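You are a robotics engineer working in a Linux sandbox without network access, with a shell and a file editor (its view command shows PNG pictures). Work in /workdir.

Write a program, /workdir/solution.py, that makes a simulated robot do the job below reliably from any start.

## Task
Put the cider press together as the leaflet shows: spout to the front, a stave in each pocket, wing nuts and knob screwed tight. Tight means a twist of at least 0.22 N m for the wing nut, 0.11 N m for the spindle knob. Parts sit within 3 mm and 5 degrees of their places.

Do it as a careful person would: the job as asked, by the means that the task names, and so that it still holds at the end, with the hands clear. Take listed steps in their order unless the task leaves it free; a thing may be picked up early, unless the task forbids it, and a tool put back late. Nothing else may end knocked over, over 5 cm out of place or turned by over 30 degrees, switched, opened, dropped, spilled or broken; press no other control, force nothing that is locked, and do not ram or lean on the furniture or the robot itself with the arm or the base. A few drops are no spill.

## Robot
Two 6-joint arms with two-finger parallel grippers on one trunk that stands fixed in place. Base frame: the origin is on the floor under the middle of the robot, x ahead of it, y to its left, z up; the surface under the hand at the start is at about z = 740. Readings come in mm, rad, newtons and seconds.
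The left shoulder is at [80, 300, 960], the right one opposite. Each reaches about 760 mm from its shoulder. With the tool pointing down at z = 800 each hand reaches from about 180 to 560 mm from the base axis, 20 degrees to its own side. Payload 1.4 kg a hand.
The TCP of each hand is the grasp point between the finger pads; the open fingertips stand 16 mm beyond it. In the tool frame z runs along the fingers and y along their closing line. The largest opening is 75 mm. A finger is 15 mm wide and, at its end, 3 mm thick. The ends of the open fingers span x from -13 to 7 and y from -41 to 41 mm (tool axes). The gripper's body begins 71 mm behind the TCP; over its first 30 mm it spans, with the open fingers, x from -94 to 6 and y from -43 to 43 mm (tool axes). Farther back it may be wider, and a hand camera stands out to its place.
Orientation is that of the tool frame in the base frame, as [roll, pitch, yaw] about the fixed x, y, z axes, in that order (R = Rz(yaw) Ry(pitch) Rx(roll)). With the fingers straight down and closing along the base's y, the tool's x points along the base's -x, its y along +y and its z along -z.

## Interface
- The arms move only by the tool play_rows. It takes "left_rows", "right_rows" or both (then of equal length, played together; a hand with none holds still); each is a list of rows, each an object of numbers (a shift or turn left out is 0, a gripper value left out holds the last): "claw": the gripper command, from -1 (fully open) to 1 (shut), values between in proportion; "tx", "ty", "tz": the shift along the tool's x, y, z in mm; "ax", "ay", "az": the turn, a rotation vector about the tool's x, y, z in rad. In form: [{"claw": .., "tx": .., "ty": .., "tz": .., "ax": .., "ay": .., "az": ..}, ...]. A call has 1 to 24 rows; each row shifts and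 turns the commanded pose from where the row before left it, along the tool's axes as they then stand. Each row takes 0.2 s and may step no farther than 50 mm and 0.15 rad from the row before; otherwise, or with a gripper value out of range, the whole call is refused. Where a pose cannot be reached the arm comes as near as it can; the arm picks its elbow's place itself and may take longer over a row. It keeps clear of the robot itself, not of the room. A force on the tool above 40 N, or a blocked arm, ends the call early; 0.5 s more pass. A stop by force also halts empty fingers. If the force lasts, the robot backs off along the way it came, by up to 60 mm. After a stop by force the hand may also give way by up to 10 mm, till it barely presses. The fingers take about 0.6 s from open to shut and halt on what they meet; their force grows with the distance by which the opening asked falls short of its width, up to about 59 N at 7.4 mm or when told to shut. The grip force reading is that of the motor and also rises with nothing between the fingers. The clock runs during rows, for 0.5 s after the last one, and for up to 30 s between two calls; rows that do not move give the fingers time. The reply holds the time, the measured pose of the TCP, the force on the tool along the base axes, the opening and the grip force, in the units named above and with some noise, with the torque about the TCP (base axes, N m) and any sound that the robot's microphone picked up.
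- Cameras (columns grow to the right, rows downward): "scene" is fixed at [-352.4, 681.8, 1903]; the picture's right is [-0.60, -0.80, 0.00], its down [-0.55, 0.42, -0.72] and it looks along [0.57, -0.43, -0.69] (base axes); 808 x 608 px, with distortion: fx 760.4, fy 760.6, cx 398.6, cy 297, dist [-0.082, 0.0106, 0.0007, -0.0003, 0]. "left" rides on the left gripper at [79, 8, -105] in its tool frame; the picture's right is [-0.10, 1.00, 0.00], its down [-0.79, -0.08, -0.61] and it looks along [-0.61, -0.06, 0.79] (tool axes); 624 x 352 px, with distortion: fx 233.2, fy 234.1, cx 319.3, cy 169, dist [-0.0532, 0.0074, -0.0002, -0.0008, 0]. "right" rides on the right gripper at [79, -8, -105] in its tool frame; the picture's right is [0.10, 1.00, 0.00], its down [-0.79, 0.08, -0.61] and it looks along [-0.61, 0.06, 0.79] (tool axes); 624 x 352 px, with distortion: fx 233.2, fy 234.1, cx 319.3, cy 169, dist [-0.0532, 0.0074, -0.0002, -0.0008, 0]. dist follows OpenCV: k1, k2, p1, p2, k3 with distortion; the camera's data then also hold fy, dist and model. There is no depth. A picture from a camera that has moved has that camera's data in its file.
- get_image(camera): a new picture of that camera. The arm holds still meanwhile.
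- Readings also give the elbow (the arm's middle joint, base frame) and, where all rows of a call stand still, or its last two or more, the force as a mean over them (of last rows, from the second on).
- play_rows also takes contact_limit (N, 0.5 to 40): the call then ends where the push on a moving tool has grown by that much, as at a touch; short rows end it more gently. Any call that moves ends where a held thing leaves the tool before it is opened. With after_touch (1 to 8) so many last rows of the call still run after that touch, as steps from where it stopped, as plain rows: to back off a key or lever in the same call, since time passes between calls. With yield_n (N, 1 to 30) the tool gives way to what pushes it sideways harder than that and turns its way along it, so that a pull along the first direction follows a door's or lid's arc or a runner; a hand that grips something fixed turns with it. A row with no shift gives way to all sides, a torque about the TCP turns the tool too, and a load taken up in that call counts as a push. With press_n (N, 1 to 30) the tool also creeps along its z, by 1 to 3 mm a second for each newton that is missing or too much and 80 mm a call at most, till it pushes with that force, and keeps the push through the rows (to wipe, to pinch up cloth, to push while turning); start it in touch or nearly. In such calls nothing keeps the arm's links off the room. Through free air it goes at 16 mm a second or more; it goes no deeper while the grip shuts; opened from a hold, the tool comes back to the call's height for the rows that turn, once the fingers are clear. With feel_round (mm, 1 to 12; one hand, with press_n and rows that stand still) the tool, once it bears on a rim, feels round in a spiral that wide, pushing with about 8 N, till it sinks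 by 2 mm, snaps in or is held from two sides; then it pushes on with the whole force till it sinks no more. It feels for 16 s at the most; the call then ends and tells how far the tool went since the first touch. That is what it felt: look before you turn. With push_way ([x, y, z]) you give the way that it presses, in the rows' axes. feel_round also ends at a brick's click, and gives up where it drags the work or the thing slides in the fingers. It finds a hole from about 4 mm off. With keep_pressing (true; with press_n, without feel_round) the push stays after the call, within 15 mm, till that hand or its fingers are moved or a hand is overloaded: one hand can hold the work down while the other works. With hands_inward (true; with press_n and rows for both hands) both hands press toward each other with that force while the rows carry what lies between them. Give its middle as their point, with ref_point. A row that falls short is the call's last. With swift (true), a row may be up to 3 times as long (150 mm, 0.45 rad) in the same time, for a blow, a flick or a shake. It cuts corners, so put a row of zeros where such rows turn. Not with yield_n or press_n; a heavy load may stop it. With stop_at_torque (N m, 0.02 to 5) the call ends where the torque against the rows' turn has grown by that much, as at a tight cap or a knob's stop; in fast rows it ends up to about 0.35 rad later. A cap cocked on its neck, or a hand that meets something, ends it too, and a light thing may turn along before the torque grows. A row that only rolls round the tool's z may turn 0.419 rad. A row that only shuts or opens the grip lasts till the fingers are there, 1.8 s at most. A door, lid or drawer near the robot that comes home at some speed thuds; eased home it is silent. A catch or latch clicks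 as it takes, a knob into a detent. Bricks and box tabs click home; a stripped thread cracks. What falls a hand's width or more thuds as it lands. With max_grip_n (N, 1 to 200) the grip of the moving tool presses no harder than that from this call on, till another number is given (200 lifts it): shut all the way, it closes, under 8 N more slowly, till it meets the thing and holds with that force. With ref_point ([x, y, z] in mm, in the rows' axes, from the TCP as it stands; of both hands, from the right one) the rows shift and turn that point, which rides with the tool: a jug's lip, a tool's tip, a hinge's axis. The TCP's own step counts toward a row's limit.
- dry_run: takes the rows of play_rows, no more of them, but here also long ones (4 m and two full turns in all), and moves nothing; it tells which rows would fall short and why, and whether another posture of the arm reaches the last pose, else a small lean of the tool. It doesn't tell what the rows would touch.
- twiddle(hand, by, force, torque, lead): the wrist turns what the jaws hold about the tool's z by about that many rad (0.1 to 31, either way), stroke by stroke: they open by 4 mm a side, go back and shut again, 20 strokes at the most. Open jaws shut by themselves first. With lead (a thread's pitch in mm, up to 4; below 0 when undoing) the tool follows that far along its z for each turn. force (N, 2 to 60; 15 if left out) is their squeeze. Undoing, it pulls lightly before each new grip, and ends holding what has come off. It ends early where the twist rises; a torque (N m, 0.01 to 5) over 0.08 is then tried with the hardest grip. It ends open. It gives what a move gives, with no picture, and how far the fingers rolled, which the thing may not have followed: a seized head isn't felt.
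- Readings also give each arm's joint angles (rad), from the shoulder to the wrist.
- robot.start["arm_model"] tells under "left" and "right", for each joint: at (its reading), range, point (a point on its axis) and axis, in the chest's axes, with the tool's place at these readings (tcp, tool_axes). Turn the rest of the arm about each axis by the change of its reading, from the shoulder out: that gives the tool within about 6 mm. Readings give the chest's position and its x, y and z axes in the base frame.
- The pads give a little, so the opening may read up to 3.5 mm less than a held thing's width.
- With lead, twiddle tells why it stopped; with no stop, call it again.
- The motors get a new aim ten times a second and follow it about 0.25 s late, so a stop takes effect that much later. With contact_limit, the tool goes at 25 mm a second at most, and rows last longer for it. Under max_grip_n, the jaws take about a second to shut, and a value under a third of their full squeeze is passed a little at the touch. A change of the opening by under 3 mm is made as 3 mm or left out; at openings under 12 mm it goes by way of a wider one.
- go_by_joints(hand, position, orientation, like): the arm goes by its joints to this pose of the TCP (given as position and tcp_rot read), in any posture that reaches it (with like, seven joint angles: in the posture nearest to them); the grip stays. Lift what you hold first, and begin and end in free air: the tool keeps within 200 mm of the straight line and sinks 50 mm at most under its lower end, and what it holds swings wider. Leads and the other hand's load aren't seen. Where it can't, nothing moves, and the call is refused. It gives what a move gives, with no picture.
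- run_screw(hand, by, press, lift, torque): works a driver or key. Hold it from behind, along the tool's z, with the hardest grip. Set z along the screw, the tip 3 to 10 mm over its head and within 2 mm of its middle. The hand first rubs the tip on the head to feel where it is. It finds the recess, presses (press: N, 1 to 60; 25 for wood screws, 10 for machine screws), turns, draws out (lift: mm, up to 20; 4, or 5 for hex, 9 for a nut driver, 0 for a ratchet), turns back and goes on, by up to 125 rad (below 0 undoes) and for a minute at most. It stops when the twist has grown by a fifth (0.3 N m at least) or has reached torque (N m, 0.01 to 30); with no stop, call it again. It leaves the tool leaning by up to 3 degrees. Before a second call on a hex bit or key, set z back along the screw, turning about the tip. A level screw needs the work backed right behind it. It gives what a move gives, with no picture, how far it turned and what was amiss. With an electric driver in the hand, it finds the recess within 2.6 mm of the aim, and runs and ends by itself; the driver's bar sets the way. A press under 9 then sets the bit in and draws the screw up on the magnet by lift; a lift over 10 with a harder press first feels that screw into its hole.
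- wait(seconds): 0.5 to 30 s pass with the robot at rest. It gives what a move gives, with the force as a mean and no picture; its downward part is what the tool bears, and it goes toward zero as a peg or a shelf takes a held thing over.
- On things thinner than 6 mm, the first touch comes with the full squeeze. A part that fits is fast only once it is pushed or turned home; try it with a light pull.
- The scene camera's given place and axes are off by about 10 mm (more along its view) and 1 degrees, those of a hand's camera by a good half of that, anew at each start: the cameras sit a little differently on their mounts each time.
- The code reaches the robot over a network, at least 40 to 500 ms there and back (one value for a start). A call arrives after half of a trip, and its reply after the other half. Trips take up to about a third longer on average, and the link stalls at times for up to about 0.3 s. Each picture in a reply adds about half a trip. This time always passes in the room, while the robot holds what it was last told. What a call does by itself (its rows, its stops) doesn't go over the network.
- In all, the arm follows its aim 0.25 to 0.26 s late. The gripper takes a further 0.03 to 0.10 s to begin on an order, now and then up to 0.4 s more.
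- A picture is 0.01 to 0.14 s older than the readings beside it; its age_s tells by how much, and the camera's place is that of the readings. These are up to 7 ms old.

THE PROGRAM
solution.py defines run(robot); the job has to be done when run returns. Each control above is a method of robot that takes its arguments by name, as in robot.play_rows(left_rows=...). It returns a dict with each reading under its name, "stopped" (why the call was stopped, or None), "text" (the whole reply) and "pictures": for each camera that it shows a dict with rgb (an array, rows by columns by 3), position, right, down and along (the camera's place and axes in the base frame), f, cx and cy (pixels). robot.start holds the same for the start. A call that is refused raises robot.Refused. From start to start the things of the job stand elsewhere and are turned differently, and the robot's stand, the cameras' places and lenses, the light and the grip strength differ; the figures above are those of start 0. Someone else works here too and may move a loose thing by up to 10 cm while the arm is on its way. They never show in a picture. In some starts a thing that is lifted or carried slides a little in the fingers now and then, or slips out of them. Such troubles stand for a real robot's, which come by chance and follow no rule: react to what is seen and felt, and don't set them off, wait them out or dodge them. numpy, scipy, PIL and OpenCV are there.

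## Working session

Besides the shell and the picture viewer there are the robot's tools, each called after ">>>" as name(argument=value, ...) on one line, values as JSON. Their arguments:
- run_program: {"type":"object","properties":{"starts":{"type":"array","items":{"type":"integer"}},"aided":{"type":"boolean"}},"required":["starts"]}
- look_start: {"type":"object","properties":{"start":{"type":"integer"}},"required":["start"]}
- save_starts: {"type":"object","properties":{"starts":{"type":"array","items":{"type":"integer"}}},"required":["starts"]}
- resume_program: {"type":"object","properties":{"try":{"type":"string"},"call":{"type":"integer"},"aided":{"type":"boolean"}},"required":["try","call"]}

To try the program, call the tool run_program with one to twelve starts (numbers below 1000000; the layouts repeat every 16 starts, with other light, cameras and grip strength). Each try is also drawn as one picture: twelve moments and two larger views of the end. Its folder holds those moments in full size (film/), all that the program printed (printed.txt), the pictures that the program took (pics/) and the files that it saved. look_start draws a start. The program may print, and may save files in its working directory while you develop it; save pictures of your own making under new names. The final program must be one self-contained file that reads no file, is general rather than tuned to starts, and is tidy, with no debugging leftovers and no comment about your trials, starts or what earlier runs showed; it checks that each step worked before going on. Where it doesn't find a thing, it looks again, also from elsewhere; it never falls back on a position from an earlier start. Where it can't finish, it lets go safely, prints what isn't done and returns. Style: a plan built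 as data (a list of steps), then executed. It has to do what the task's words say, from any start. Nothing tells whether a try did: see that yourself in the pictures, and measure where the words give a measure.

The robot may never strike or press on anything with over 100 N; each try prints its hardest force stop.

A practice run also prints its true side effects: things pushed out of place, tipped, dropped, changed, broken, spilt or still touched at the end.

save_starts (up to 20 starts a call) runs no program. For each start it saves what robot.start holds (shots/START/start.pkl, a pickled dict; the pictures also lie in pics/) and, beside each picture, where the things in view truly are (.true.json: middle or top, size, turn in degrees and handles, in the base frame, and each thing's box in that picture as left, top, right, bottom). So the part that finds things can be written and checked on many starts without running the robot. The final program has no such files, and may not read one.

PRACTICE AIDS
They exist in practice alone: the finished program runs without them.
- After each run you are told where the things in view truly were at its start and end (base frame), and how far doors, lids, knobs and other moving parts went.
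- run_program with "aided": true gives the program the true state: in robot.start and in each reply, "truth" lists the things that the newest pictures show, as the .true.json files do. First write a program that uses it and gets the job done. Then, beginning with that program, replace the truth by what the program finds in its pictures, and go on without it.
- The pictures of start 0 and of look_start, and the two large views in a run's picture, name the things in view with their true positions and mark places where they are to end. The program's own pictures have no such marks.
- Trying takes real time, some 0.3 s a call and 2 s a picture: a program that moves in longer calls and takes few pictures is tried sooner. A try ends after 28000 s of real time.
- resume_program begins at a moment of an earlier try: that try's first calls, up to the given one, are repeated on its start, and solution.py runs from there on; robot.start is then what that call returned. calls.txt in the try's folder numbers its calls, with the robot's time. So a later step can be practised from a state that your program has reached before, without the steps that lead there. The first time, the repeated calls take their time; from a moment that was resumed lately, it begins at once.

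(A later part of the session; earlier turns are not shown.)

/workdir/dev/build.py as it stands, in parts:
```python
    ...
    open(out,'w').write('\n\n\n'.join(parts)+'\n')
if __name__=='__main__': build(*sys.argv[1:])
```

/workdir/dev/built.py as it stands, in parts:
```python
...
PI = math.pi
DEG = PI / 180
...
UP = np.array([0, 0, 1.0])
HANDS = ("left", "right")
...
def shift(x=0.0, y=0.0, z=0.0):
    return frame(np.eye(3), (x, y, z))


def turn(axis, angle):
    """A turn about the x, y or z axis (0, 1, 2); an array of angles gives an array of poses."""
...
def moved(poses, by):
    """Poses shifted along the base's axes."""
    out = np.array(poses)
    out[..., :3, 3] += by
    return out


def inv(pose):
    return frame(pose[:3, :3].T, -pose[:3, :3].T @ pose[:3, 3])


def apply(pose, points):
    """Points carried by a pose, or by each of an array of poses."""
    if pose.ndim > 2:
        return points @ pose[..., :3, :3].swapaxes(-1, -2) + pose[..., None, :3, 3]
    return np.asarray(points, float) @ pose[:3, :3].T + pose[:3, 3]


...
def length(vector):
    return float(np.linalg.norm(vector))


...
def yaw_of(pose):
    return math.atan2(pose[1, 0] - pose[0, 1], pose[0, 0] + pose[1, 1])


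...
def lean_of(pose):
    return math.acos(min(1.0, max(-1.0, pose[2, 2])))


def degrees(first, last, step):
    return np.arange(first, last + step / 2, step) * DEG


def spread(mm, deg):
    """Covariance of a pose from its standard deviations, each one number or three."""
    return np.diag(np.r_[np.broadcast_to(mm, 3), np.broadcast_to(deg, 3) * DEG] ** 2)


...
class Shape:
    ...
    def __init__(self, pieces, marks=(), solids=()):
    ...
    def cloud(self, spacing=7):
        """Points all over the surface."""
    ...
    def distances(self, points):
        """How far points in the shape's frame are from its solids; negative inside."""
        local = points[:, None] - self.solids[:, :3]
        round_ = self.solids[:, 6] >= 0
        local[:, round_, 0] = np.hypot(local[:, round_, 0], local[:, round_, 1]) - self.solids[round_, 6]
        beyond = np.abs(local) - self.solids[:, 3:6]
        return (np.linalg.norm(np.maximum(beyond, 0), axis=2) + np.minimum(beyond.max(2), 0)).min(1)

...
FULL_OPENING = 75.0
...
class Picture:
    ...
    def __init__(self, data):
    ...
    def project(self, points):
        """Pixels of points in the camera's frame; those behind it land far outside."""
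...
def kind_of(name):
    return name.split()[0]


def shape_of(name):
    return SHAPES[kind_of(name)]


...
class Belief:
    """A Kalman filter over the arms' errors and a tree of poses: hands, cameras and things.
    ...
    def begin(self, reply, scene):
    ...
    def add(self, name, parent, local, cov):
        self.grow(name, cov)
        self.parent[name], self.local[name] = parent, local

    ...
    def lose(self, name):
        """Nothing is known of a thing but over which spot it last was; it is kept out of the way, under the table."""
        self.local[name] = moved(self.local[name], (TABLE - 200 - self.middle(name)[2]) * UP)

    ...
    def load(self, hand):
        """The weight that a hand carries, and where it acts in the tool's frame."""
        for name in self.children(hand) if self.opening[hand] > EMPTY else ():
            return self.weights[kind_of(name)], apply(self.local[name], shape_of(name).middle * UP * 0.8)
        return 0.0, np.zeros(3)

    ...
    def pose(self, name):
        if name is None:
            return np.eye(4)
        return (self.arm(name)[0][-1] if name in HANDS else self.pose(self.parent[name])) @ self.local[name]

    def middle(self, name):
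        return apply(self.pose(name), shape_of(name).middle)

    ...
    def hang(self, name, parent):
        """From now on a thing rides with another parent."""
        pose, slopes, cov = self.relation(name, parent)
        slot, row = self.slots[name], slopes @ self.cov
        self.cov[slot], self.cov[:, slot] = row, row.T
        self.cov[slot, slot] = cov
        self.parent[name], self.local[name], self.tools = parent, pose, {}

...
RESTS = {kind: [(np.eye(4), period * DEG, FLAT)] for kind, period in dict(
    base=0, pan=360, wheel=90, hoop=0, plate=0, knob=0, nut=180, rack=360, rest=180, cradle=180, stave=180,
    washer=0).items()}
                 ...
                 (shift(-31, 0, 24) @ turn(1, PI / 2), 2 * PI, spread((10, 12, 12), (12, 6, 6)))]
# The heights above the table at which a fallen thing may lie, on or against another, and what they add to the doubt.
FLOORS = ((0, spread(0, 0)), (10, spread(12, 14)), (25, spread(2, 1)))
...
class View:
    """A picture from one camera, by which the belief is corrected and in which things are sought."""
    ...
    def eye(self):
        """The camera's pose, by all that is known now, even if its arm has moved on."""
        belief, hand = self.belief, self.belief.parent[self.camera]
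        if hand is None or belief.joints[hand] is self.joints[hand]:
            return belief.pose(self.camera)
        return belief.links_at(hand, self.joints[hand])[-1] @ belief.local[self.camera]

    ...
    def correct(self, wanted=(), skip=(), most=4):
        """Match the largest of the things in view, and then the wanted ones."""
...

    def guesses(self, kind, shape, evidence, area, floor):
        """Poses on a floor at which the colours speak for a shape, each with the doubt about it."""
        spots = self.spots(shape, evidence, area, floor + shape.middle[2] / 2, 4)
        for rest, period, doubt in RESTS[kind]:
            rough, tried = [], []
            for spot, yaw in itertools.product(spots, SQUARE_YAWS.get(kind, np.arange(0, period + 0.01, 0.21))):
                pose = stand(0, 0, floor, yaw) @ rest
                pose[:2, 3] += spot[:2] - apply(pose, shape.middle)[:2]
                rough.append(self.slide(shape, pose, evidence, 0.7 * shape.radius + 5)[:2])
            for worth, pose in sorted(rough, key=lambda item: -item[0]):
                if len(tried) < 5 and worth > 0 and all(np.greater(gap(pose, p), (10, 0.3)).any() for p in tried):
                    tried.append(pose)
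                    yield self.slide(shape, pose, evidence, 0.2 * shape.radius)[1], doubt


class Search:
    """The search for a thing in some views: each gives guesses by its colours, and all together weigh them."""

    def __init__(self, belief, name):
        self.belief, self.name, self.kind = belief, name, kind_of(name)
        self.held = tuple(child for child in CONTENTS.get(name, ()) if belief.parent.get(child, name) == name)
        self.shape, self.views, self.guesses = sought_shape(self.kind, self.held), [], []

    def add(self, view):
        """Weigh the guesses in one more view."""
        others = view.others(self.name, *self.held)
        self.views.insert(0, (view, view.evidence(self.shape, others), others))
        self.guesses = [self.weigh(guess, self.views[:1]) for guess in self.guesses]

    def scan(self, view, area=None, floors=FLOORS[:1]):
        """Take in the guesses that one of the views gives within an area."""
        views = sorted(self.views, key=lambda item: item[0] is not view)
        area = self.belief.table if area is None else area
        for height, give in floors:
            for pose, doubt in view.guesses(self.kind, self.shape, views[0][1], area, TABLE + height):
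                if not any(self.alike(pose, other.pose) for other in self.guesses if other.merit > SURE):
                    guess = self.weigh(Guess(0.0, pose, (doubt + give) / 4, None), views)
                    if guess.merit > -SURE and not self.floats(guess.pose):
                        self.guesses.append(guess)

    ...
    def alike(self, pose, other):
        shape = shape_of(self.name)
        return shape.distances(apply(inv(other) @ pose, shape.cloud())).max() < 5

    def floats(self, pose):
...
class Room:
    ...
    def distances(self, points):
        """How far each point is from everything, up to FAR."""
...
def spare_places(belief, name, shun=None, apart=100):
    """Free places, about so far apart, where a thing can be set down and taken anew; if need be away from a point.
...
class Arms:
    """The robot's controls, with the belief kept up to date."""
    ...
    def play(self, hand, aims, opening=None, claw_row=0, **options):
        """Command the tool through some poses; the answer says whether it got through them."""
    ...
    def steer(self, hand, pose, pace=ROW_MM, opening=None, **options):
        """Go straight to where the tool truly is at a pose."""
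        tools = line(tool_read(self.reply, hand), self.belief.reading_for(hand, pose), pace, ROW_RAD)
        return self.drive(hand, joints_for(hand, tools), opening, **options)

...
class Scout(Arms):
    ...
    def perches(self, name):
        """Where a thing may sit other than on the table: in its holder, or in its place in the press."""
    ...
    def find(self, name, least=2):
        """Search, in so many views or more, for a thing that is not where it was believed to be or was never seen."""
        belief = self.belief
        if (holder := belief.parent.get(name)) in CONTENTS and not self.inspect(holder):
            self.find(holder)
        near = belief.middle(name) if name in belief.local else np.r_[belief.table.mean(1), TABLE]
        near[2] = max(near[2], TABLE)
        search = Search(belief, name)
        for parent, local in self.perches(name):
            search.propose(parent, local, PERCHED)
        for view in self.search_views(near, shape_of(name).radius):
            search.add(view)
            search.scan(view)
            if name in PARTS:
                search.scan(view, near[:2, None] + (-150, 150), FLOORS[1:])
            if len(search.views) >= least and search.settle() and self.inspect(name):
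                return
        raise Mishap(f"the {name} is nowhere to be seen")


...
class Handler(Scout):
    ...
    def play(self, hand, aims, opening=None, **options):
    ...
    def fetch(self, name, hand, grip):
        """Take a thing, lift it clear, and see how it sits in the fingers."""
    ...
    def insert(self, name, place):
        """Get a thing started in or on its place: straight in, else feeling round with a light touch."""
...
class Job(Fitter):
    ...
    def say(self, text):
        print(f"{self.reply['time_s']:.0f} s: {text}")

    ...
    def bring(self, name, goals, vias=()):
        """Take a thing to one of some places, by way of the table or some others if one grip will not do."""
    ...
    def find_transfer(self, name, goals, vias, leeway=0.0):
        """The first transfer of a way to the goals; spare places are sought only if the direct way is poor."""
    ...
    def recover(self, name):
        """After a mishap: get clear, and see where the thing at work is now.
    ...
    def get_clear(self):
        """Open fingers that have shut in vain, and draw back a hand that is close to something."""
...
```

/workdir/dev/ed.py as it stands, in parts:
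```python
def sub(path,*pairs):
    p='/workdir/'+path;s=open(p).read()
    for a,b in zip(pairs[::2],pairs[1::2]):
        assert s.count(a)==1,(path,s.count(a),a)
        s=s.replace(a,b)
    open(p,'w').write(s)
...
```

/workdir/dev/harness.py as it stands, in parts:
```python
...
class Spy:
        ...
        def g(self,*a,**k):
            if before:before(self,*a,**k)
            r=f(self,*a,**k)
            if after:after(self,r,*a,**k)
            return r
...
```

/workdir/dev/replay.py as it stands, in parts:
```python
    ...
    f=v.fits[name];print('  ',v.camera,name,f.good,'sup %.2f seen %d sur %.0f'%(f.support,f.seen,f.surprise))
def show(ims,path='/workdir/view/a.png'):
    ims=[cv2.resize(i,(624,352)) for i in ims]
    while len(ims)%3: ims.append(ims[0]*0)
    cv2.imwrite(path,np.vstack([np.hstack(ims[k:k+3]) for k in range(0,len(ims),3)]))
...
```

```bash
cd /workdir && awk 'length>120' dev/built.py; cat > dev/drops.py <<'EOF'
"""Practice: drop things on purpose, search for them and take them again."""
from harness import *
TESTS={168:('yoke','nut 1','wheel'),160:('knob','yoke','stave 1'),161:('plate','nut 2','washer 1'),163:('hoop','yoke','knob'),165:('nut 1','pan','wheel'),170:('stave 5','washer 2','plate')}
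def drops(robot):
    t0=time.time();job,spy,k=begin(robot);B=job.belief
    number=next((n for n in TESTS if str(n) in os.getcwd().split('start')[-1]),168)
    for name in TESTS[number]:
        if time.time()-t0>780: break
        try:
            tr=job.find_transfer(name,spare_places(B,name),());job.fetch(name,tr.hand,tr.grip);hand=tr.hand
            job.steer(hand,moved(B.pose(hand),40*UP),10)
            B.hang(name,None);was=B.middle(name);Arms.play(job,hand,[job.aim[hand]]*3,FULL_OPENING);B.lose(name);job.grips.pop(hand)
        except Mishap as e: print(name,'not lifted',e);job.get_clear();continue
        spy.say('DROPPED',name);n,t=spy.n,time.time();job.failed=[]
        for attempt in range(4):
            try:
                job.recover(name)
                if B.parent[name] not in HANDS:
                    truth=spy.last[2];truth=truth.get('things',[]) if isinstance(truth,dict) else truth or []
                    same=sorted((x for x in truth if kind_of(name) in x['name']),key=lambda x:length(B.middle(name)-x['centre']))[:1]
                    print(name,'dropped at',was.round(),'found at',B.middle(name).round(),'yaw %.0f lean %.0f'%(yaw_of(B.pose(name))/DEG,lean_of(B.pose(name))/DEG),'calls',n,spy.n,'%.0f s'%(time.time()-t),[(x['centre'],x['yaw'],x['tilt']) for x in same],flush=True)
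                job.bring(name,spare_places(B,name));print('   set down again, %.0f s'%(time.time()-t0),flush=True);break
            except Mishap as e:
                print('   mishap',e,flush=True)
                if time.time()-t0>1000: return
EOF
cat > solution.py <<'EOF'
import sys;sys.path.insert(0,'/workdir/dev')
from drops import drops
def run(robot): drops(robot)
EOF
cd dev && python -c "import drops"; tail -1 checkpoints.txt
```

```text
["/workdir/runs/053_start157/c1347.pkl", [512.9, 28.7, 1065.5], [292.8, -349.7, 1088.2]]
```

>>> run_program(starts=[168,160,161,163,165,170], aided=true)

```text
start 168: the program ran to its end; ended at 362 s after 134 calls; force stops 0; side effects: none; picture: runs/057_start168/film.png
truly, at the start (base frame, mm): juice pan middle [410.0, -226.0, 752.0], turned -81.0 degrees; oak stave middle [333.0, 405.0, 796.0], turned -89.0 degrees; oak stave middle [334.0, 371.0, 796.0], turned -89.0 degrees; oak stave middle [334.0, 337.0, 796.0], turned -89.0 degrees; oak stave middle [335.0, 303.0, 796.0], turned -89.0 degrees; oak stave middle [335.0, 269.0, 796.0], turned -89.0 degrees; oak stave middle [400.0, 389.0, 796.0], turned -89.0 degrees; oak stave middle [400.0, 355.0, 796.0], turned -89.0 degrees; oak stave middle [401.0, 321.0, 796.0], turned -89.0 degrees; oak stave middle [401.0, 287.0, 796.0], turned -89.0 degrees; basket hoop middle [565.0, 359.0, 750.0], turned -113.0 degrees; pressing plate middle [477.0, 557.0, 790.0], turned -158.0 degrees; press yoke middle [713.0, 161.0, 791.0], turned 146.0 degrees; post washer middle [342.0, 110.0, 755.0], turned -103.0 degrees; post washer middle [330.0, 60.0, 755.0], turned -103.0 degrees; hand wheel middle [613.0, -140.0, 746.0], turned 61.0 degrees
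truly, at the end (base frame, mm): juice pan middle [410.0, -226.0, 752.0], turned -81.0 degrees; oak stave middle [333.0, 405.0, 796.0], turned -89.0 degrees; oak stave middle [334.0, 371.0, 796.0], turned -89.0 degrees; oak stave middle [334.0, 337.0, 796.0], turned -89.0 degrees; oak stave middle [335.0, 303.0, 796.0], turned -89.0 degrees; oak stave middle [335.0, 269.0, 796.0], turned -89.0 degrees; oak stave middle [400.0, 389.0, 796.0], turned -89.0 degrees; oak stave middle [400.0, 355.0, 796.0], turned -89.0 degrees; oak stave middle [401.0, 321.0, 796.0], turned -89.0 degrees; oak stave middle [401.0, 287.0, 796.0], turned -89.0 degrees; basket hoop middle [565.0, 359.0, 750.0], turned -113.0 degrees; pressing plate middle [477.0, 557.0, 790.0], turned -158.0 degrees; press yoke middle [628.0, 102.0, 801.0], turned 90.0 degrees; post washer middle [342.0, 110.0, 755.0], turned -103.0 degrees; post washer middle [330.0, 60.0, 755.0], turned -103.0 degrees; hand wheel middle [599.0, -216.0, 746.0], turned 0.0 degrees
yoke dropped at [713. 160. 845.] found at [712. 161. 791.] yaw 56 lean 0 calls 29 36 69 s [([712.0, 162.0, 791.0], 146.0, 0)]
   set down again, 447 s
nut 1 dropped at [347. -16. 808.] found at [343. -18. 748.] yaw -176 lean 90 calls 68 77 69 s []
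   set down again, 630 s
wheel dropped at [ 613. -140.  803.] found at [ 614. -140.  746.] yaw 61 lean 0 calls 108 116 49 s [([615.0, -139.0, 746.0], 61.0, 0)]
   set down again, 752 s

start 160: the program crashed; ended at 280 s after 102 calls; force stops 0; side effects: none; picture: runs/057_start160/film.png
truly, at the start (base frame, mm): juice pan middle [364.0, -302.0, 752.0], turned 85.0 degrees; oak stave middle [307.0, 337.0, 796.0], turned -96.0 degrees; oak stave middle [303.0, 303.0, 796.0], turned -96.0 degrees; oak stave middle [300.0, 269.0, 796.0], turned -96.0 degrees; oak stave middle [296.0, 235.0, 796.0], turned -96.0 degrees; oak stave middle [293.0, 201.0, 796.0], turned -96.0 degrees; oak stave middle [371.0, 313.0, 796.0], turned -96.0 degrees; oak stave middle [367.0, 279.0, 796.0], turned -96.0 degrees; oak stave middle [364.0, 245.0, 796.0], turned -96.0 degrees; oak stave middle [360.0, 211.0, 796.0], turned -96.0 degrees; basket hoop middle [613.0, 237.0, 750.0], turned 102.0 degrees; pressing plate middle [519.0, 449.0, 790.0], turned 140.0 degrees; press yoke middle [679.0, 59.0, 792.0], turned -178.0 degrees; post washer middle [309.0, 16.0, 755.0], turned -79.0 degrees; post washer middle [319.0, -35.0, 755.0], turned -79.0 degrees; hand wheel middle [545.0, -217.0, 746.0], turned -88.0 degrees
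truly, at the end (base frame, mm): juice pan middle [364.0, -302.0, 752.0], turned 85.0 degrees; oak stave middle [307.0, 337.0, 796.0], turned -96.0 degrees; oak stave middle [303.0, 303.0, 796.0], turned -96.0 degrees; oak stave middle [300.0, 269.0, 796.0], turned -96.0 degrees; oak stave middle [296.0, 235.0, 796.0], turned -96.0 degrees; oak stave middle [293.0, 201.0, 796.0], turned -96.0 degrees; oak stave middle [371.0, 313.0, 796.0], turned -96.0 degrees; oak stave middle [367.0, 279.0, 796.0], turned -96.0 degrees; oak stave middle [364.0, 245.0, 796.0], turned -96.0 degrees; oak stave middle [360.0, 211.0, 796.0], turned -96.0 degrees; basket hoop middle [613.0, 237.0, 750.0], turned 102.0 degrees; pressing plate middle [519.0, 449.0, 790.0], turned 140.0 degrees; press yoke middle [583.0, 4.0, 801.0], turned 90.0 degrees; post washer middle [319.0, -35.0, 755.0], turned -79.0 degrees; hand wheel middle [545.0, -217.0, 746.0], turned -88.0 degrees; wing nut middle [291.0, -134.0, 751.0], turned -90.0 degrees
knob dropped at [ 512. -361.  810.] found at [ 545. -418.  755.] yaw -6 lean 15 calls 32 40 42 s [([545.0, -415.0, 753.0], 19.0, 88)]
   set down again, 432 s
yoke dropped at [677.  58. 843.] found at [675.  60. 791.] yaw 94 lean 9 calls 73 80 97 s [([673.0, 60.0, 792.0], -176.0, 8)]
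   set down again, 662 s
Traceback (most recent call last):
  File "solution.py", line 3, in run
    def run(robot): drops(robot)
                    ~~~~~^^^^^^^
  File "/workdir/dev/drops.py", line 10, in drops
    tr=job.find_transfer(name,spare_places(B,name),());job.fetch(name,tr.hand,tr.grip);hand=tr.hand
                                                                      ^^^^^^^
AttributeError: 'NoneType' object has no attribute 'hand'

start 161: the program crashed; ended at 162 s after 53 calls; force stops 0; side effects: none; picture: runs/057_start161/film.png
truly, at the start (base frame, mm): juice pan middle [348.0, -293.0, 752.0], turned -75.0 degrees; oak stave middle [326.0, 320.0, 796.0], turned -106.0 degrees; oak stave middle [316.0, 288.0, 796.0], turned -106.0 degrees; oak stave middle [307.0, 255.0, 796.0], turned -106.0 degrees; oak stave middle [297.0, 222.0, 796.0], turned -106.0 degrees; oak stave middle [288.0, 190.0, 796.0], turned -106.0 degrees; oak stave middle [384.0, 286.0, 796.0], turned -106.0 degrees; oak stave middle [375.0, 253.0, 796.0], turned -106.0 degrees; oak stave middle [365.0, 220.0, 796.0], turned -106.0 degrees; oak stave middle [356.0, 188.0, 796.0], turned -106.0 degrees; basket hoop middle [581.0, 267.0, 750.0], turned 58.0 degrees; pressing plate middle [449.0, 450.0, 790.0], turned -172.0 degrees; press yoke middle [698.0, -4.0, 757.0], turned -90.0 degrees; post washer middle [283.0, 25.0, 755.0], turned -94.0 degrees; post washer middle [279.0, -27.0, 755.0], turned -94.0 degrees; hand wheel middle [575.0, -254.0, 746.0], turned -71.0 degrees
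truly, at the end (base frame, mm): juice pan middle [348.0, -293.0, 752.0], turned -75.0 degrees; oak stave middle [326.0, 320.0, 796.0], turned -106.0 degrees; oak stave middle [316.0, 288.0, 796.0], turned -106.0 degrees; oak stave middle [307.0, 255.0, 796.0], turned -106.0 degrees; oak stave middle [297.0, 222.0, 796.0], turned -106.0 degrees; oak stave middle [288.0, 190.0, 796.0], turned -106.0 degrees; oak stave middle [384.0, 286.0, 796.0], turned -106.0 degrees; oak stave middle [375.0, 253.0, 796.0], turned -106.0 degrees; oak stave middle [365.0, 220.0, 796.0], turned -106.0 degrees; oak stave middle [356.0, 188.0, 796.0], turned -106.0 degrees; basket hoop middle [581.0, 267.0, 750.0], turned 58.0 degrees; pressing plate middle [400.0, 411.0, 790.0], turned -174.0 degrees; press yoke middle [698.0, -4.0, 757.0], turned -90.0 degrees; post washer middle [283.0, 25.0, 755.0], turned -94.0 degrees; post washer middle [279.0, -27.0, 755.0], turned -94.0 degrees; hand wheel middle [575.0, -254.0, 746.0], turned -71.0 degrees
plate not lifted the plate is not where it was
nut 2 dropped at [287. -93. 811.] found at [288. -92. 751.] yaw 76 lean 0 calls 31 37 47 s []
   set down again, 431 s
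Traceback (most recent call last):
  File "solution.py", line 3, in run
    def run(robot): drops(robot)
                    ~~~~~^^^^^^^
  File "/workdir/dev/drops.py", line 10, in drops
    tr=job.find_transfer(name,spare_places(B,name),());job.fetch(name,tr.hand,tr.grip);hand=tr.hand
                                                                      ^^^^^^^
AttributeError: 'NoneType' object has no attribute 'hand'

start 163: the program ran to its end; ended at 368 s after 135 calls; force stops 0; side effects: none; picture: runs/057_start163/film.png
truly, at the start (base frame, mm): juice pan middle [359.0, -318.0, 752.0], turned -98.0 degrees; oak stave middle [363.0, 375.0, 796.0], turned -98.0 degrees; oak stave middle [358.0, 341.0, 796.0], turned -98.0 degrees; oak stave middle [353.0, 308.0, 796.0], turned -98.0 degrees; oak stave middle [348.0, 274.0, 796.0], turned -98.0 degrees; oak stave middle [343.0, 240.0, 796.0], turned -98.0 degrees; oak stave middle [426.0, 348.0, 796.0], turned -98.0 degrees; oak stave middle [421.0, 315.0, 796.0], turned -98.0 degrees; oak stave middle [416.0, 281.0, 796.0], turned -98.0 degrees; oak stave middle [411.0, 248.0, 796.0], turned -98.0 degrees; basket hoop middle [566.0, 237.0, 750.0], turned -2.0 degrees; pressing plate middle [625.0, 397.0, 790.0], turned -100.0 degrees; press yoke middle [692.0, 3.0, 791.0], turned 117.0 degrees; post washer middle [324.0, 47.0, 755.0], turned -100.0 degrees; post washer middle [315.0, -5.0, 755.0], turned -100.0 degrees; hand wheel middle [613.0, -254.0, 746.0], turned -73.0 degrees
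truly, at the end (base frame, mm): juice pan middle [359.0, -318.0, 752.0], turned -98.0 degrees; oak stave middle [363.0, 375.0, 796.0], turned -98.0 degrees; oak stave middle [358.0, 341.0, 796.0], turned -98.0 degrees; oak stave middle [353.0, 308.0, 796.0], turned -98.0 degrees; oak stave middle [348.0, 274.0, 796.0], turned -98.0 degrees; oak stave middle [343.0, 240.0, 796.0], turned -98.0 degrees; oak stave middle [426.0, 348.0, 796.0], turned -98.0 degrees; oak stave middle [421.0, 315.0, 796.0], turned -98.0 degrees; oak stave middle [416.0, 281.0, 796.0], turned -98.0 degrees; oak stave middle [411.0, 248.0, 796.0], turned -98.0 degrees; basket hoop middle [632.0, 225.0, 750.0], turned -2.0 degrees; pressing plate middle [625.0, 397.0, 790.0], turned -100.0 degrees; press yoke middle [492.0, 482.0, 757.0], turned -169.0 degrees; post washer middle [324.0, 47.0, 755.0], turned -100.0 degrees; post washer middle [315.0, -5.0, 755.0], turned -100.0 degrees; hand wheel middle [613.0, -254.0, 746.0], turned -73.0 degrees
hoop dropped at [563. 237. 809.] found at [565. 230. 750.] yaw 1 lean 0 calls 29 35 32 s [([564.0, 232.0, 750.0], -3.0, 0)]
   set down again, 401 s
yoke dropped at [693.  -2. 845.] found at [603. -24. 757.] yaw -168 lean 90 calls 63 70 112 s [([601.0, -21.0, 757.0], 103.0, 90)]
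   set down again, 674 s
knob dropped at [ 604. -396.  807.] found at [ 604. -407.  751.] yaw -0 lean 0 calls 109 118 33 s []
   set down again, 784 s

start 165: the program crashed; ended at 274 s after 87 calls; force stops 0; side effects: none; picture: runs/057_start165/film.png
truly, at the start (base frame, mm): juice pan middle [506.0, -291.0, 752.0], turned -73.0 degrees; oak stave middle [440.0, 420.0, 796.0], turned -82.0 degrees; oak stave middle [445.0, 386.0, 796.0], turned -82.0 degrees; oak stave middle [450.0, 352.0, 796.0], turned -82.0 degrees; oak stave middle [455.0, 319.0, 796.0], turned -82.0 degrees; oak stave middle [460.0, 285.0, 796.0], turned -82.0 degrees; oak stave middle [507.0, 412.0, 796.0], turned -82.0 degrees; oak stave middle [512.0, 379.0, 796.0], turned -82.0 degrees; oak stave middle [517.0, 345.0, 796.0], turned -82.0 degrees; oak stave middle [522.0, 312.0, 796.0], turned -82.0 degrees; basket hoop middle [747.0, 327.0, 750.0], turned -85.0 degrees; pressing plate middle [801.0, 493.0, 790.0], turned -81.0 degrees; press yoke middle [754.0, 185.0, 792.0], turned 176.0 degrees; post washer middle [452.0, 77.0, 755.0], turned -81.0 degrees; post washer middle [460.0, 26.0, 755.0], turned -81.0 degrees; hand wheel middle [732.0, -147.0, 746.0], turned -62.0 degrees
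truly, at the end (base frame, mm): juice pan middle [531.0, -231.0, 752.0], turned -131.0 degrees; oak stave middle [440.0, 420.0, 796.0], turned -82.0 degrees; oak stave middle [445.0, 386.0, 796.0], turned -82.0 degrees; oak stave middle [450.0, 352.0, 796.0], turned -82.0 degrees; oak stave middle [455.0, 319.0, 796.0], turned -82.0 degrees; oak stave middle [460.0, 285.0, 796.0], turned -82.0 degrees; oak stave middle [507.0, 412.0, 796.0], turned -82.0 degrees; oak stave middle [512.0, 379.0, 796.0], turned -82.0 degrees; oak stave middle [517.0, 345.0, 796.0], turned -82.0 degrees; oak stave middle [522.0, 312.0, 796.0], turned -82.0 degrees; basket hoop middle [747.0, 327.0, 750.0], turned -85.0 degrees; pressing plate middle [801.0, 493.0, 790.0], turned -81.0 degrees; press yoke middle [754.0, 185.0, 792.0], turned 176.0 degrees; post washer middle [452.0, 77.0, 755.0], turned -81.0 degrees; post washer middle [460.0, 26.0, 755.0], turned -81.0 degrees; hand wheel middle [732.0, -147.0, 746.0], turned -62.0 degrees
nut 1 dropped at [490. -72. 807.] found at [485. -64. 748.] yaw -164 lean 122 calls 29 37 58 s []
   set down again, 442 s
pan dropped at [ 504. -290.  807.] found at [ 506. -290.  752.] yaw 20 lean 0 calls 65 72 95 s [([503.0, -289.0, 752.0], -71.0, 0)]
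   set down again, 647 s
Traceback (most recent call last):
  File "solution.py", line 3, in run
    def run(robot): drops(robot)
                    ~~~~~^^^^^^^
  File "/workdir/dev/drops.py", line 10, in drops
    tr=job.find_transfer(name,spare_places(B,name),());job.fetch(name,tr.hand,tr.grip);hand=tr.hand
                                                                      ^^^^^^^
AttributeError: 'NoneType' object has no attribute 'hand'

start 170: the program crashed; ended at 91 s after 20 calls; force stops 0; side effects: none; picture: runs/057_start170/film.png
truly, at the start (base frame, mm): juice pan middle [365.0, -324.0, 752.0], turned -90.0 degrees; oak stave middle [314.0, 321.0, 796.0], turned -90.0 degrees; oak stave middle [314.0, 287.0, 796.0], turned -90.0 degrees; oak stave middle [314.0, 253.0, 796.0], turned -90.0 degrees; oak stave middle [314.0, 219.0, 796.0], turned -90.0 degrees; oak stave middle [313.0, 185.0, 796.0], turned -90.0 degrees; oak stave middle [380.0, 303.0, 796.0], turned -90.0 degrees; oak stave middle [380.0, 269.0, 796.0], turned -90.0 degrees; oak stave middle [380.0, 235.0, 796.0], turned -90.0 degrees; oak stave middle [380.0, 201.0, 796.0], turned -90.0 degrees; basket hoop middle [534.0, 262.0, 750.0], turned -96.0 degrees; pressing plate middle [549.0, 430.0, 790.0], turned 133.0 degrees; press yoke middle [673.0, 54.0, 791.0], turned 93.0 degrees; post washer middle [300.0, 6.0, 755.0], turned -74.0 degrees; post washer middle [314.0, -44.0, 755.0], turned -74.0 degrees; hand wheel middle [548.0, -225.0, 746.0], turned -107.0 degrees
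truly, at the end (base frame, mm): juice pan middle [365.0, -324.0, 752.0], turned -90.0 degrees; oak stave middle [314.0, 321.0, 796.0], turned -90.0 degrees; oak stave middle [314.0, 287.0, 796.0], turned -90.0 degrees; oak stave middle [314.0, 253.0, 796.0], turned -90.0 degrees; oak stave middle [314.0, 219.0, 796.0], turned -90.0 degrees; oak stave middle [313.0, 185.0, 796.0], turned -90.0 degrees; oak stave middle [380.0, 303.0, 796.0], turned -90.0 degrees; oak stave middle [380.0, 269.0, 796.0], turned -90.0 degrees; oak stave middle [380.0, 235.0, 796.0], turned -90.0 degrees; oak stave middle [380.0, 201.0, 796.0], turned -90.0 degrees; basket hoop middle [534.0, 262.0, 750.0], turned -96.0 degrees; pressing plate middle [549.0, 430.0, 790.0], turned 133.0 degrees; press yoke middle [673.0, 54.0, 791.0], turned 93.0 degrees; post washer middle [300.0, 6.0, 755.0], turned -74.0 degrees; post washer middle [314.0, -44.0, 755.0], turned -74.0 degrees; hand wheel middle [548.0, -225.0, 746.0], turned -107.0 degrees
Traceback (most recent call last):
  File "solution.py", line 3, in run
    def run(robot): drops(robot)
                    ~~~~~^^^^^^^
  File "/workdir/dev/drops.py", line 10, in drops
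    tr=job.find_transfer(name,spare_places(B,name),());job.fetch(name,tr.hand,tr.grip);hand=tr.hand
                                                                      ^^^^^^^
AttributeError: 'NoneType' object has no attribute 'hand'
```

```bash
cd /workdir && grep -n -A40 "DROPPED knob" runs/057_start160/log.txt | cut -c1-170 | head -70; ls runs/057_start160/v*.pkl | head -20; cat > dev/t98.py <<'EOF'
"""Crops round a thing in a harness run's views: RUN name x,y,z first last"""
from replay import *
d='/workdir/runs/'+sys.argv[1].replace(':','_start');P=np.array(list(map(float,sys.argv[2].split(','))));ims=[]
for f in sorted(glob.glob(d+'/v*.pkl')):
    n=int(f[-8:-4])
    if int(sys.argv[3])<=n<=int(sys.argv[4]):
        V=pickle.load(open(f,'rb'));B=Belief();B.__dict__.update(V['belief']);v=View(B,V['cam'],V['pic'])
        u=v.picture.project(apply(inv(v.eye),P))
        im=cv2.getRectSubPix(np.ascontiguousarray(V['pic']['rgb'][...,::-1]),(78,78),tuple(map(float,np.clip(u,0,600))))
        im=cv2.resize((255*(im/255.)**.6).astype('u1'),None,fx=4,fy=4,interpolation=cv2.INTER_CUBIC)[::-1,::-1].copy();cv2.putText(im,'%d %s'%(n,V['cam']),(5,16),0,.5,(0,0,255));ims.append(im)
while len(ims)%6: ims.append(ims[0]*0)
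cv2.imwrite('/workdir/view/a.png',np.vstack([np.hstack(ims[k:k+6]) for k in range(0,len(ims),6)]))
EOF
cd dev; python t98.py 057:160 545,-415,753 32 50
```

```text
141:32|327s DROPPED knob
142-32|327s FIND knob
143-33|333s     play 24  r [ 493.8 -335.4  866.4] F[-3.8  0.9 -2.2] T[-0.07, -0.04, 0.03] w75.0
144-34|338s     play 12  r [ 512.5 -353.4  878.7] F[ 1.8  0.3 -0.3] T[-0.01, 0.0, 0.01] w75.0
145-34|338s      lag [ 0.1 -0.2  0.3 -0.1  0.1  0.2] sag [-0.1 -0.2  0.1 -0.1  0.1  0.1]
146-35|340s        R pan ok sup 0.65 seen 1136 sur 1 [ 0.3  0.5 -0.6] [ 0.3  0.1 -0.1]
147-36|349s     play 23  l [ 378.6 -250.6  882.5] F[ 4.8 -8.1  0.6] T[0.12, 0.04, -0.01] w75.0
148-36|349s      lag [ 0.3  0.2 -0.6  0.5  0.4 -0.1] sag [ 0.2 -0.1 -0.1 -0.   0.3  0.3]
149-37|352s        L pan ok sup 0.62 seen 662 sur 1 [-0.4 -0.7  2.3] [ 0.  -0.1 -0. ]
150-37|352s        L wheel ok sup 0.69 seen 307 sur 1 [-0.1  0.5 -0.2] [0.  0.  0.2]
151-37|352s       settle knob 2 22[ 547. -420.  754.] 20[ 546. -420.  754.] 19[ 547. -422.  751.]
152-37|352s        L knob ok sup 0.75 seen 18 sur 1 [-1.6  2.   0.1] [ 2.4 -2.1  8.8]
153-37|352s INSPECT knob
154-38|362s     play 24  r [ 537.7 -411.2  826. ] F[-3.7  1.6  0. ] T[-0.03, 0.02, -0.08] w75.0
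155-39|367s     play 12  r [ 509.1 -436.5  808.6] F[ 0.9 -0.8 -0.2] T[-0.01, 0.01, 0.0] w75.0
156-39|367s      lag [ 0.3 -0.2  0.1 -0.3 -0.1 -0.1] sag [ 0.1 -0.2  0.1 -0.2  0.   0.1]
157-40|368s        R yoke ok sup 0.71 seen 209 sur 0 [ 0.4  1.2 -0.5] [0.1 0.1 0.1]
158-40|368s        R pan ok sup 0.64 seen 248 sur 1 [ 0.  -0.6 -0. ] [-0.  -0.1  0.1]
159-40|368s        R wheel ok sup 0.64 seen 246 sur 2 [-0.  -0.6  0.3] [ 0.  -0.1 -0.1]
160-40|369s        R knob ok sup 0.64 seen 38 sur 3 [-2.3  2.1  0.9] [ 0.2  4.3 -7.8]
161-40|371s FETCH knob right w 26 tilt 15 at [ 542.2 -417.6  744. ]
162-41|383s     play 24  l [ 435.1  192.3 1085.3] F[ 4.1 -1.3  3.8] T[0.05, 0.01, 0.06] w75.0
163-42|388s     play 14  l [ 293.4  348.4 1089. ] F[ 0.5 -1.7  0.3] T[0.08, -0.04, 0.04] w75.0
164-42|388s      lag [ 0.3  0.1  0.2 -0.1 -0.   0. ] sag [ 0.3 -0.   0.  -0.   0.3  0.3]
165-42|388s   travel right
166-43|391s     play 12  r [ 535.7 -417.1  812.2] F[-2.6  0.7  1.8] T[0.02, -0.05, 0.04] w38.1
167-43|391s      lag [-0.   0.3 -0.4  0.4  0.1  0. ] sag [ 0.1 -0.1 -0.1  0.   0.1  0.1]
168-44|393s        R wheel ok sup 0.71 seen 421 sur 1 [0.3 0.3 0.6] [ 0.2  0.1 -0.2]
169-44|393s        R yoke ok sup 0.72 seen 45 sur 2 [ 0.3  0.5 -0.7] [0.1 0.1 0.1]
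170-44|393s        R knob ok sup 0.73 seen 41 sur 9 [-3.2 -0.6  1.3] [-3.2  3.3  3.4]
171-45|396s     play 4  r [ 539.5 -415.2  787.8] F[-1.4 -0.6  1.2] T[0.01, 0.03, 0.0] w38.1
172-46|397s        R wheel ok sup 0.68 seen 378 sur 1 [-0.1  0.3  0.1] [ 0.1 -0.  -0.1]
173-46|397s        R yoke ok sup 0.76 seen 32 sur 3 [-0.1  0.6 -0.6] [0.1 0.5 0.1]
174-46|397s        R knob ok sup 0.63 seen 46 sur 4 [-1.7  0.1  1.1] [-1.3  2.   2.6]
175-47|399s     play 3  r [ 540.9 -415.5  765.4] F[-0.3  0.1  1.3] T[0.0, 0.05, 0.0] w38.1
176-48|400s     play 1  r [ 539.9 -415.7  763. ] F[ 4.5 -1.  -1.1] T[-0.02, 0.05, -0.01] w38.1
177-49|401s     play 1  r [ 540.8 -416.1  764. ] F[-4.5  1.1  0.9] T[-0.02, -0.02, -0.01] w38.1
178-50|404s     play 1  r [ 540.5 -416.1  764.9] F[-2.6  0.8  0.1] T[0.0, -0.01, 0.0] w22.4
179-51|407s     play 4  r [ 540.7 -416.1  782.3] F[-1.   0.4 -1.2] T[0.02, 0.0, 0.0] w22.3
180-52|408s        R wheel ok sup 0.68 seen 375 sur 1 [ 0.4 -0.1  0.2] [ 0.1 -0.  -0.1]
181-52|408s        R yoke ok sup 0.74 seen 39 sur 1 [-0.1  0.3 -0.5] [0.  0.4 0.1]
runs/057_start160/v0005.pkl
runs/057_start160/v0007.pkl
runs/057_start160/v0009.pkl
runs/057_start160/v0011.pkl
runs/057_start160/v0013.pkl
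runs/057_start160/v0015.pkl
runs/057_start160/v0017.pkl
runs/057_start160/v0018.pkl
runs/057_start160/v0021.pkl
runs/057_start160/v0023.pkl
runs/057_start160/v0030.pkl
runs/057_start160/v0035.pkl
runs/057_start160/v0037.pkl
runs/057_start160/v0040.pkl
runs/057_start160/v0044.pkl
runs/057_start160/v0046.pkl
runs/057_start160/v0052.pkl
runs/057_start160/v0054.pkl
runs/057_start160/v0059.pkl
runs/057_start160/v0062.pkl
```

View /workdir/view/a.png

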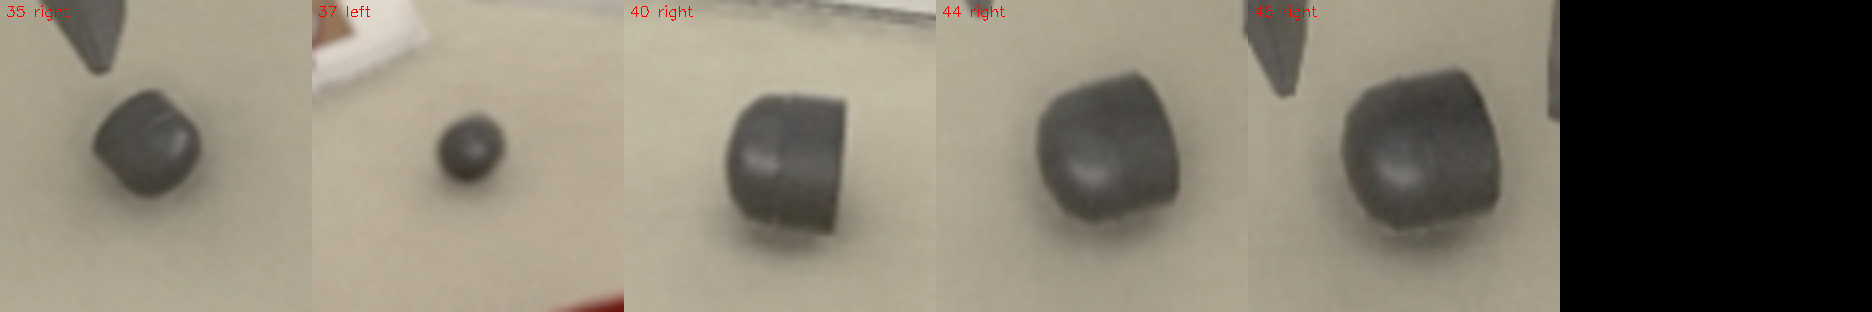

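```bash
cd /workdir/dev && python - <<'EOF'
from ed import *
sub('src/h_sight.py','''# The heights above the table''','''# How else a thing may lie once it has fallen; it takes near views to tell that from its usual way.
TOPPLED = {"knob": [(shift(-11, 0, 13) @ turn(1, PI / 2), 2 * PI, spread((0.5, 12, 12), (50, 3, 1)))]}
# The heights above the table''',
'''    def guesses(self, kind, shape, evidence, area, floor):''','''    def guesses(self, kind, rests, shape, evidence, area, floor):''',
'''in RESTS[kind]:
            rough''','''in rests:
            rough''',
'''    def __init__(self, belief, name):
        self.belief, self.name, self.kind = belief, name, kind_of(name)
''','''    def __init__(self, belief, name, more_rests=()):
        self.belief, self.name, self.kind = belief, name, kind_of(name)
        self.rests = [*RESTS[self.kind], *more_rests]
''',
'view.guesses(self.kind, self.shape,','view.guesses(self.kind, self.rests, self.shape,',
'''        return shape.distances(apply(inv(other) @ pose, shape.cloud())).max() < 5
''','''        step = inv(other) @ pose
        return lean_of(step) < 0.5 and shape.distances(apply(step, shape.cloud())).max() < 5
''')
sub('src/h_sight.py','''        shape = shape_of(self.name)
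        step = inv(other) @ pose
''','''        shape, step = shape_of(self.name), inv(other) @ pose
''')
sub('src/n_look.py','''        search = Search(belief, name)
        for parent, local in self.perches(name):''','''        search = Search(belief, name, TOPPLED.get(kind_of(name), ()))
        for parent, local in self.perches(name):''')
EOF
python build.py; grep -n "def lean_of" -A3 built.py; cat > t99.py <<'EOF'
"""The search for the knob on a harness run's views: RUN n1,n2,.."""
from replay import *
def load(run,n,B=None):
    V=pickle.load(open('/workdir/runs/%s/v%04d.pkl'%(run.replace(':','_start'),n),'rb'));B=Belief();B.__dict__.update(V['belief']);B.cov=B.cov.astype(float);B.tools={}
    v=View(B,V['cam'],V['pic']);v.correct(skip=['knob'],most=3);return v
def test(run,ns,near):
    views=[load(run,n) for n in ns];B=views[-1].belief;s=Search(B,'knob',TOPPLED['knob']);near=np.array(near,float)
    for n,v in zip(ns,views):
        t=time.time();s.add(v);s.scan(v);s.scan(v,near[:2,None]+(-150,150),FLOORS[1:])
        G=sorted(s.guesses,key=lambda g:-g.merit);f=lambda g:'%.0f %s lean %.0f dir %.0f'%(g.merit,apply(g.pose,(0,0,11)).round(),lean_of(g.pose)/DEG,math.degrees(math.atan2(g.pose[1,2],g.pose[0,2])))
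        print(run,n,'d %.0f %.0fs'%(length(v.eye[:3,3]-near),time.time()-t),'UP',[f(g) for g in G if lean_of(g.pose)<.7][:1],'LYING',[f(g) for g in G if lean_of(g.pose)>.7][:3],flush=True)
if __name__=='__main__':
    test(sys.argv[1],list(map(int,sys.argv[2].split(','))),list(map(float,sys.argv[3].split(','))))
EOF
ls ../runs/057_start163/v01[0-2]*; ulimit -v 2500000; export OMP_NUM_THREADS=1; (python t99.py 057:160 35,37,40,44 545,-415,753 > /tmp/o1 2>&1 &  python t99.py 057:160 37,40,46 545,-415,753 > /tmp/o2 2>&1 & python t99.py 057:160 21,23 512,-361,753 > /tmp/o3 2>&1 & wait); cat /tmp/o[123]; nproc
```

```text
124:def lean_of(pose):
125-    return math.acos(min(1.0, max(-1.0, pose[2, 2])))
126-
127-
../runs/057_start163/v0101.pkl
../runs/057_start163/v0103.pkl
../runs/057_start163/v0107.pkl
../runs/057_start163/v0112.pkl
../runs/057_start163/v0115.pkl
../runs/057_start163/v0118.pkl
../runs/057_start163/v0120.pkl
../runs/057_start163/v0122.pkl
../runs/057_start163/v0128.pkl
057:160 35 d 266 3s UP ['14 [ 547. -420.  755.] lean 12 dir 6'] LYING ['18 [ 545. -417.  753.] lean 90 dir 111', '17 [ 545. -415.  755.] lean 89 dir 111', '14 [ 547. -420.  754.] lean 94 dir -71']
057:160 37 d 387 4s UP ['22 [ 546. -420.  753.] lean 12 dir -4'] LYING ['28 [ 545. -417.  753.] lean 89 dir 112', '28 [ 545. -416.  753.] lean 89 dir 111', '28 [ 545. -417.  752.] lean 88 dir 112']
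057:160 40 d 193 4s UP ['31 [ 547. -419.  753.] lean 16 dir -26'] LYING ['53 [ 545. -417.  753.] lean 89 dir 110', '52 [ 545. -417.  753.] lean 89 dir 110', '51 [ 545. -417.  752.] lean 89 dir 110']
057:160 44 d 181 4s UP ['42 [ 546. -418.  755.] lean 15 dir -10'] LYING ['76 [ 545. -417.  753.] lean 88 dir 111', '75 [ 546. -417.  752.] lean 88 dir 111', '74 [ 546. -417.  752.] lean 88 dir 111']
057:160 37 d 387 3s UP ['8 [ 551. -425.  751.] lean 0 dir -87'] LYING ['11 [ 546. -422.  753.] lean 89 dir -79', '10 [ 544. -415.  753.] lean 90 dir 112', '9 [ 531. -403.  760.] lean 81 dir 121']
057:160 40 d 193 5s UP ['16 [ 550. -418.  751.] lean 0 dir -73'] LYING ['36 [ 545. -417.  753.] lean 89 dir 110', '34 [ 545. -417.  753.] lean 89 dir 110', '34 [ 545. -417.  753.] lean 89 dir 110']
057:160 46 d 160 4s UP ['26 [ 546. -419.  754.] lean 6 dir 43'] LYING ['59 [ 546. -417.  753.] lean 88 dir 111', '58 [ 546. -417.  752.] lean 88 dir 111', '58 [ 547. -417.  752.] lean 87 dir 111']
057:160 21 d 181 3s UP ['21 [ 512. -360.  751.] lean 0 dir 104'] LYING ['14 [ 512. -359.  749.] lean 104 dir 79', '13 [ 511. -365.  754.] lean 87 dir -108', '12 [ 511. -362.  755.] lean 92 dir 51']
057:160 23 d 156 4s UP ['46 [ 512. -359.  749.] lean 5 dir 68'] LYING ['33 [ 513. -359.  749.] lean 103 dir 77', '31 [ 512. -359.  750.] lean 102 dir 80', '29 [ 511. -364.  754.] lean 84 dir -109']
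1
```

```bash
cd /workdir/dev && ulimit -v 2500000; export OMP_NUM_THREADS=1; python t99.py 057:163 112,115,118 604,-407,753; python t99.py 057:163 115,118,120 604,-407,753; grep -l "FIND knob" ../runs/0[45]*/log.txt; python t99.py 057:168 9,13,17 572,-361,753;  python t99.py 057:160 9,13,17 512,-361,753
```

```text
057:163 112 d 330 2s UP ['16 [ 604. -407.  751.] lean 0 dir -64'] LYING ['12 [ 600. -404.  753.] lean 88 dir 140', '11 [ 602. -404.  753.] lean 88 dir 50', '10 [ 602. -404.  753.] lean 90 dir 68']
057:163 115 d 342 3s UP ['31 [ 605. -407.  751.] lean 0 dir -97'] LYING ['21 [ 603. -406.  753.] lean 90 dir 45', '21 [ 600. -408.  753.] lean 89 dir -149', '21 [ 601. -406.  753.] lean 88 dir 136']
057:163 118 d 189 4s UP ['57 [ 604. -407.  751.] lean 0 dir -133'] LYING ['41 [ 602. -406.  749.] lean 80 dir 135', '41 [ 602. -406.  748.] lean 85 dir 134', '40 [ 600. -405.  753.] lean 88 dir 135']
057:163 115 d 342 2s UP ['16 [ 605. -407.  751.] lean 0 dir -128'] LYING ['13 [ 599. -410.  753.] lean 88 dir -152', '12 [ 606. -406.  748.] lean 111 dir 26', '11 [ 604. -407.  753.] lean 90 dir 37']
057:163 118 d 189 3s UP ['41 [ 604. -408.  751.] lean 0 dir -132'] LYING ['30 [ 602. -408.  754.] lean 87 dir -51', '29 [ 601. -406.  753.] lean 90 dir 133', '29 [ 602. -406.  749.] lean 87 dir 132']
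057:163 120 d 177 4s UP ['65 [ 604. -408.  751.] lean 0 dir -176'] LYING ['38 [ 601. -408.  749.] lean 85 dir 166', '38 [ 601. -408.  749.] lean 86 dir 167', '37 [ 602. -406.  749.] lean 89 dir 133']
../runs/051_start133/log.txt
../runs/057_start160/log.txt
../runs/057_start163/log.txt
Traceback (most recent call last):
  File "/workdir/dev/t99.py", line 13, in <module>
    test(sys.argv[1],list(map(int,sys.argv[2].split(','))),list(map(float,sys.argv[3].split(','))))
    ~~~~^^^^^^^^^^^^^^^^^^^^^^^^^^^^^^^^^^^^^^^^^^^^^^^^^^^^^^^^^^^^^^^^^^^^^^^^^^^^^^^^^^^^^^^^^^^
  File "/workdir/dev/t99.py", line 9, in test
    t=time.time();s.add(v);s.scan(v);s.scan(v,near[:2,None]+(-150,150),FLOORS[1:])
                  ~~~~~^^^
  File "/workdir/dev/built.py", line 1294, in add
    self.views.insert(0, (view, view.evidence(self.shape, others), others))
                                ~~~~~~~~~~~~~^^^^^^^^^^^^^^^^^^^^
  File "/workdir/dev/built.py", line 1222, in evidence
    explained = np.take_along_axis(self.chances, np.maximum(known, 0)[None], 0)[0]
                                   ^^^^^^^^^^^^
    val = self.func(instance)
  File "/workdir/dev/built.py", line 1197, in chances
    return stuff_chances(self.tint)
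                         ^^^^^^^^^
    val = self.func(instance)
  File "/workdir/dev/built.py", line 1183, in tint
    tint = self.picture.tints - self.picture.table_tint
           ~~~~~~~~~~~~~~~~~~~^~~~~~~~~~~~~~~~~~~~~~~~~
TypeError: unsupported operand type(s) for -: 'float' and 'NoneType'
Traceback (most recent call last):
  File "/workdir/dev/t99.py", line 13, in <module>
    test(sys.argv[1],list(map(int,sys.argv[2].split(','))),list(map(float,sys.argv[3].split(','))))
    ~~~~^^^^^^^^^^^^^^^^^^^^^^^^^^^^^^^^^^^^^^^^^^^^^^^^^^^^^^^^^^^^^^^^^^^^^^^^^^^^^^^^^^^^^^^^^^^
  File "/workdir/dev/t99.py", line 9, in test
    t=time.time();s.add(v);s.scan(v);s.scan(v,near[:2,None]+(-150,150),FLOORS[1:])
                  ~~~~~^^^
  File "/workdir/dev/built.py", line 1294, in add
    self.views.insert(0, (view, view.evidence(self.shape, others), others))
                                ~~~~~~~~~~~~~^^^^^^^^^^^^^^^^^^^^
  File "/workdir/dev/built.py", line 1222, in evidence
    explained = np.take_along_axis(self.chances, np.maximum(known, 0)[None], 0)[0]
                                   ^^^^^^^^^^^^
  File "/workdir/dev/built.py", line 1197, in chances
    return stuff_chances(self.tint)
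                         ^^^^^^^^^
  File "/workdir/dev/built.py", line 1183, in tint
    tint = self.picture.tints - self.picture.table_tint
           ~~~~~~~~~~~~~~~~~~~^~~~~~~~~~~~~~~~~~~~~~~~~
TypeError: unsupported operand type(s) for -: 'float' and 'NoneType'
```

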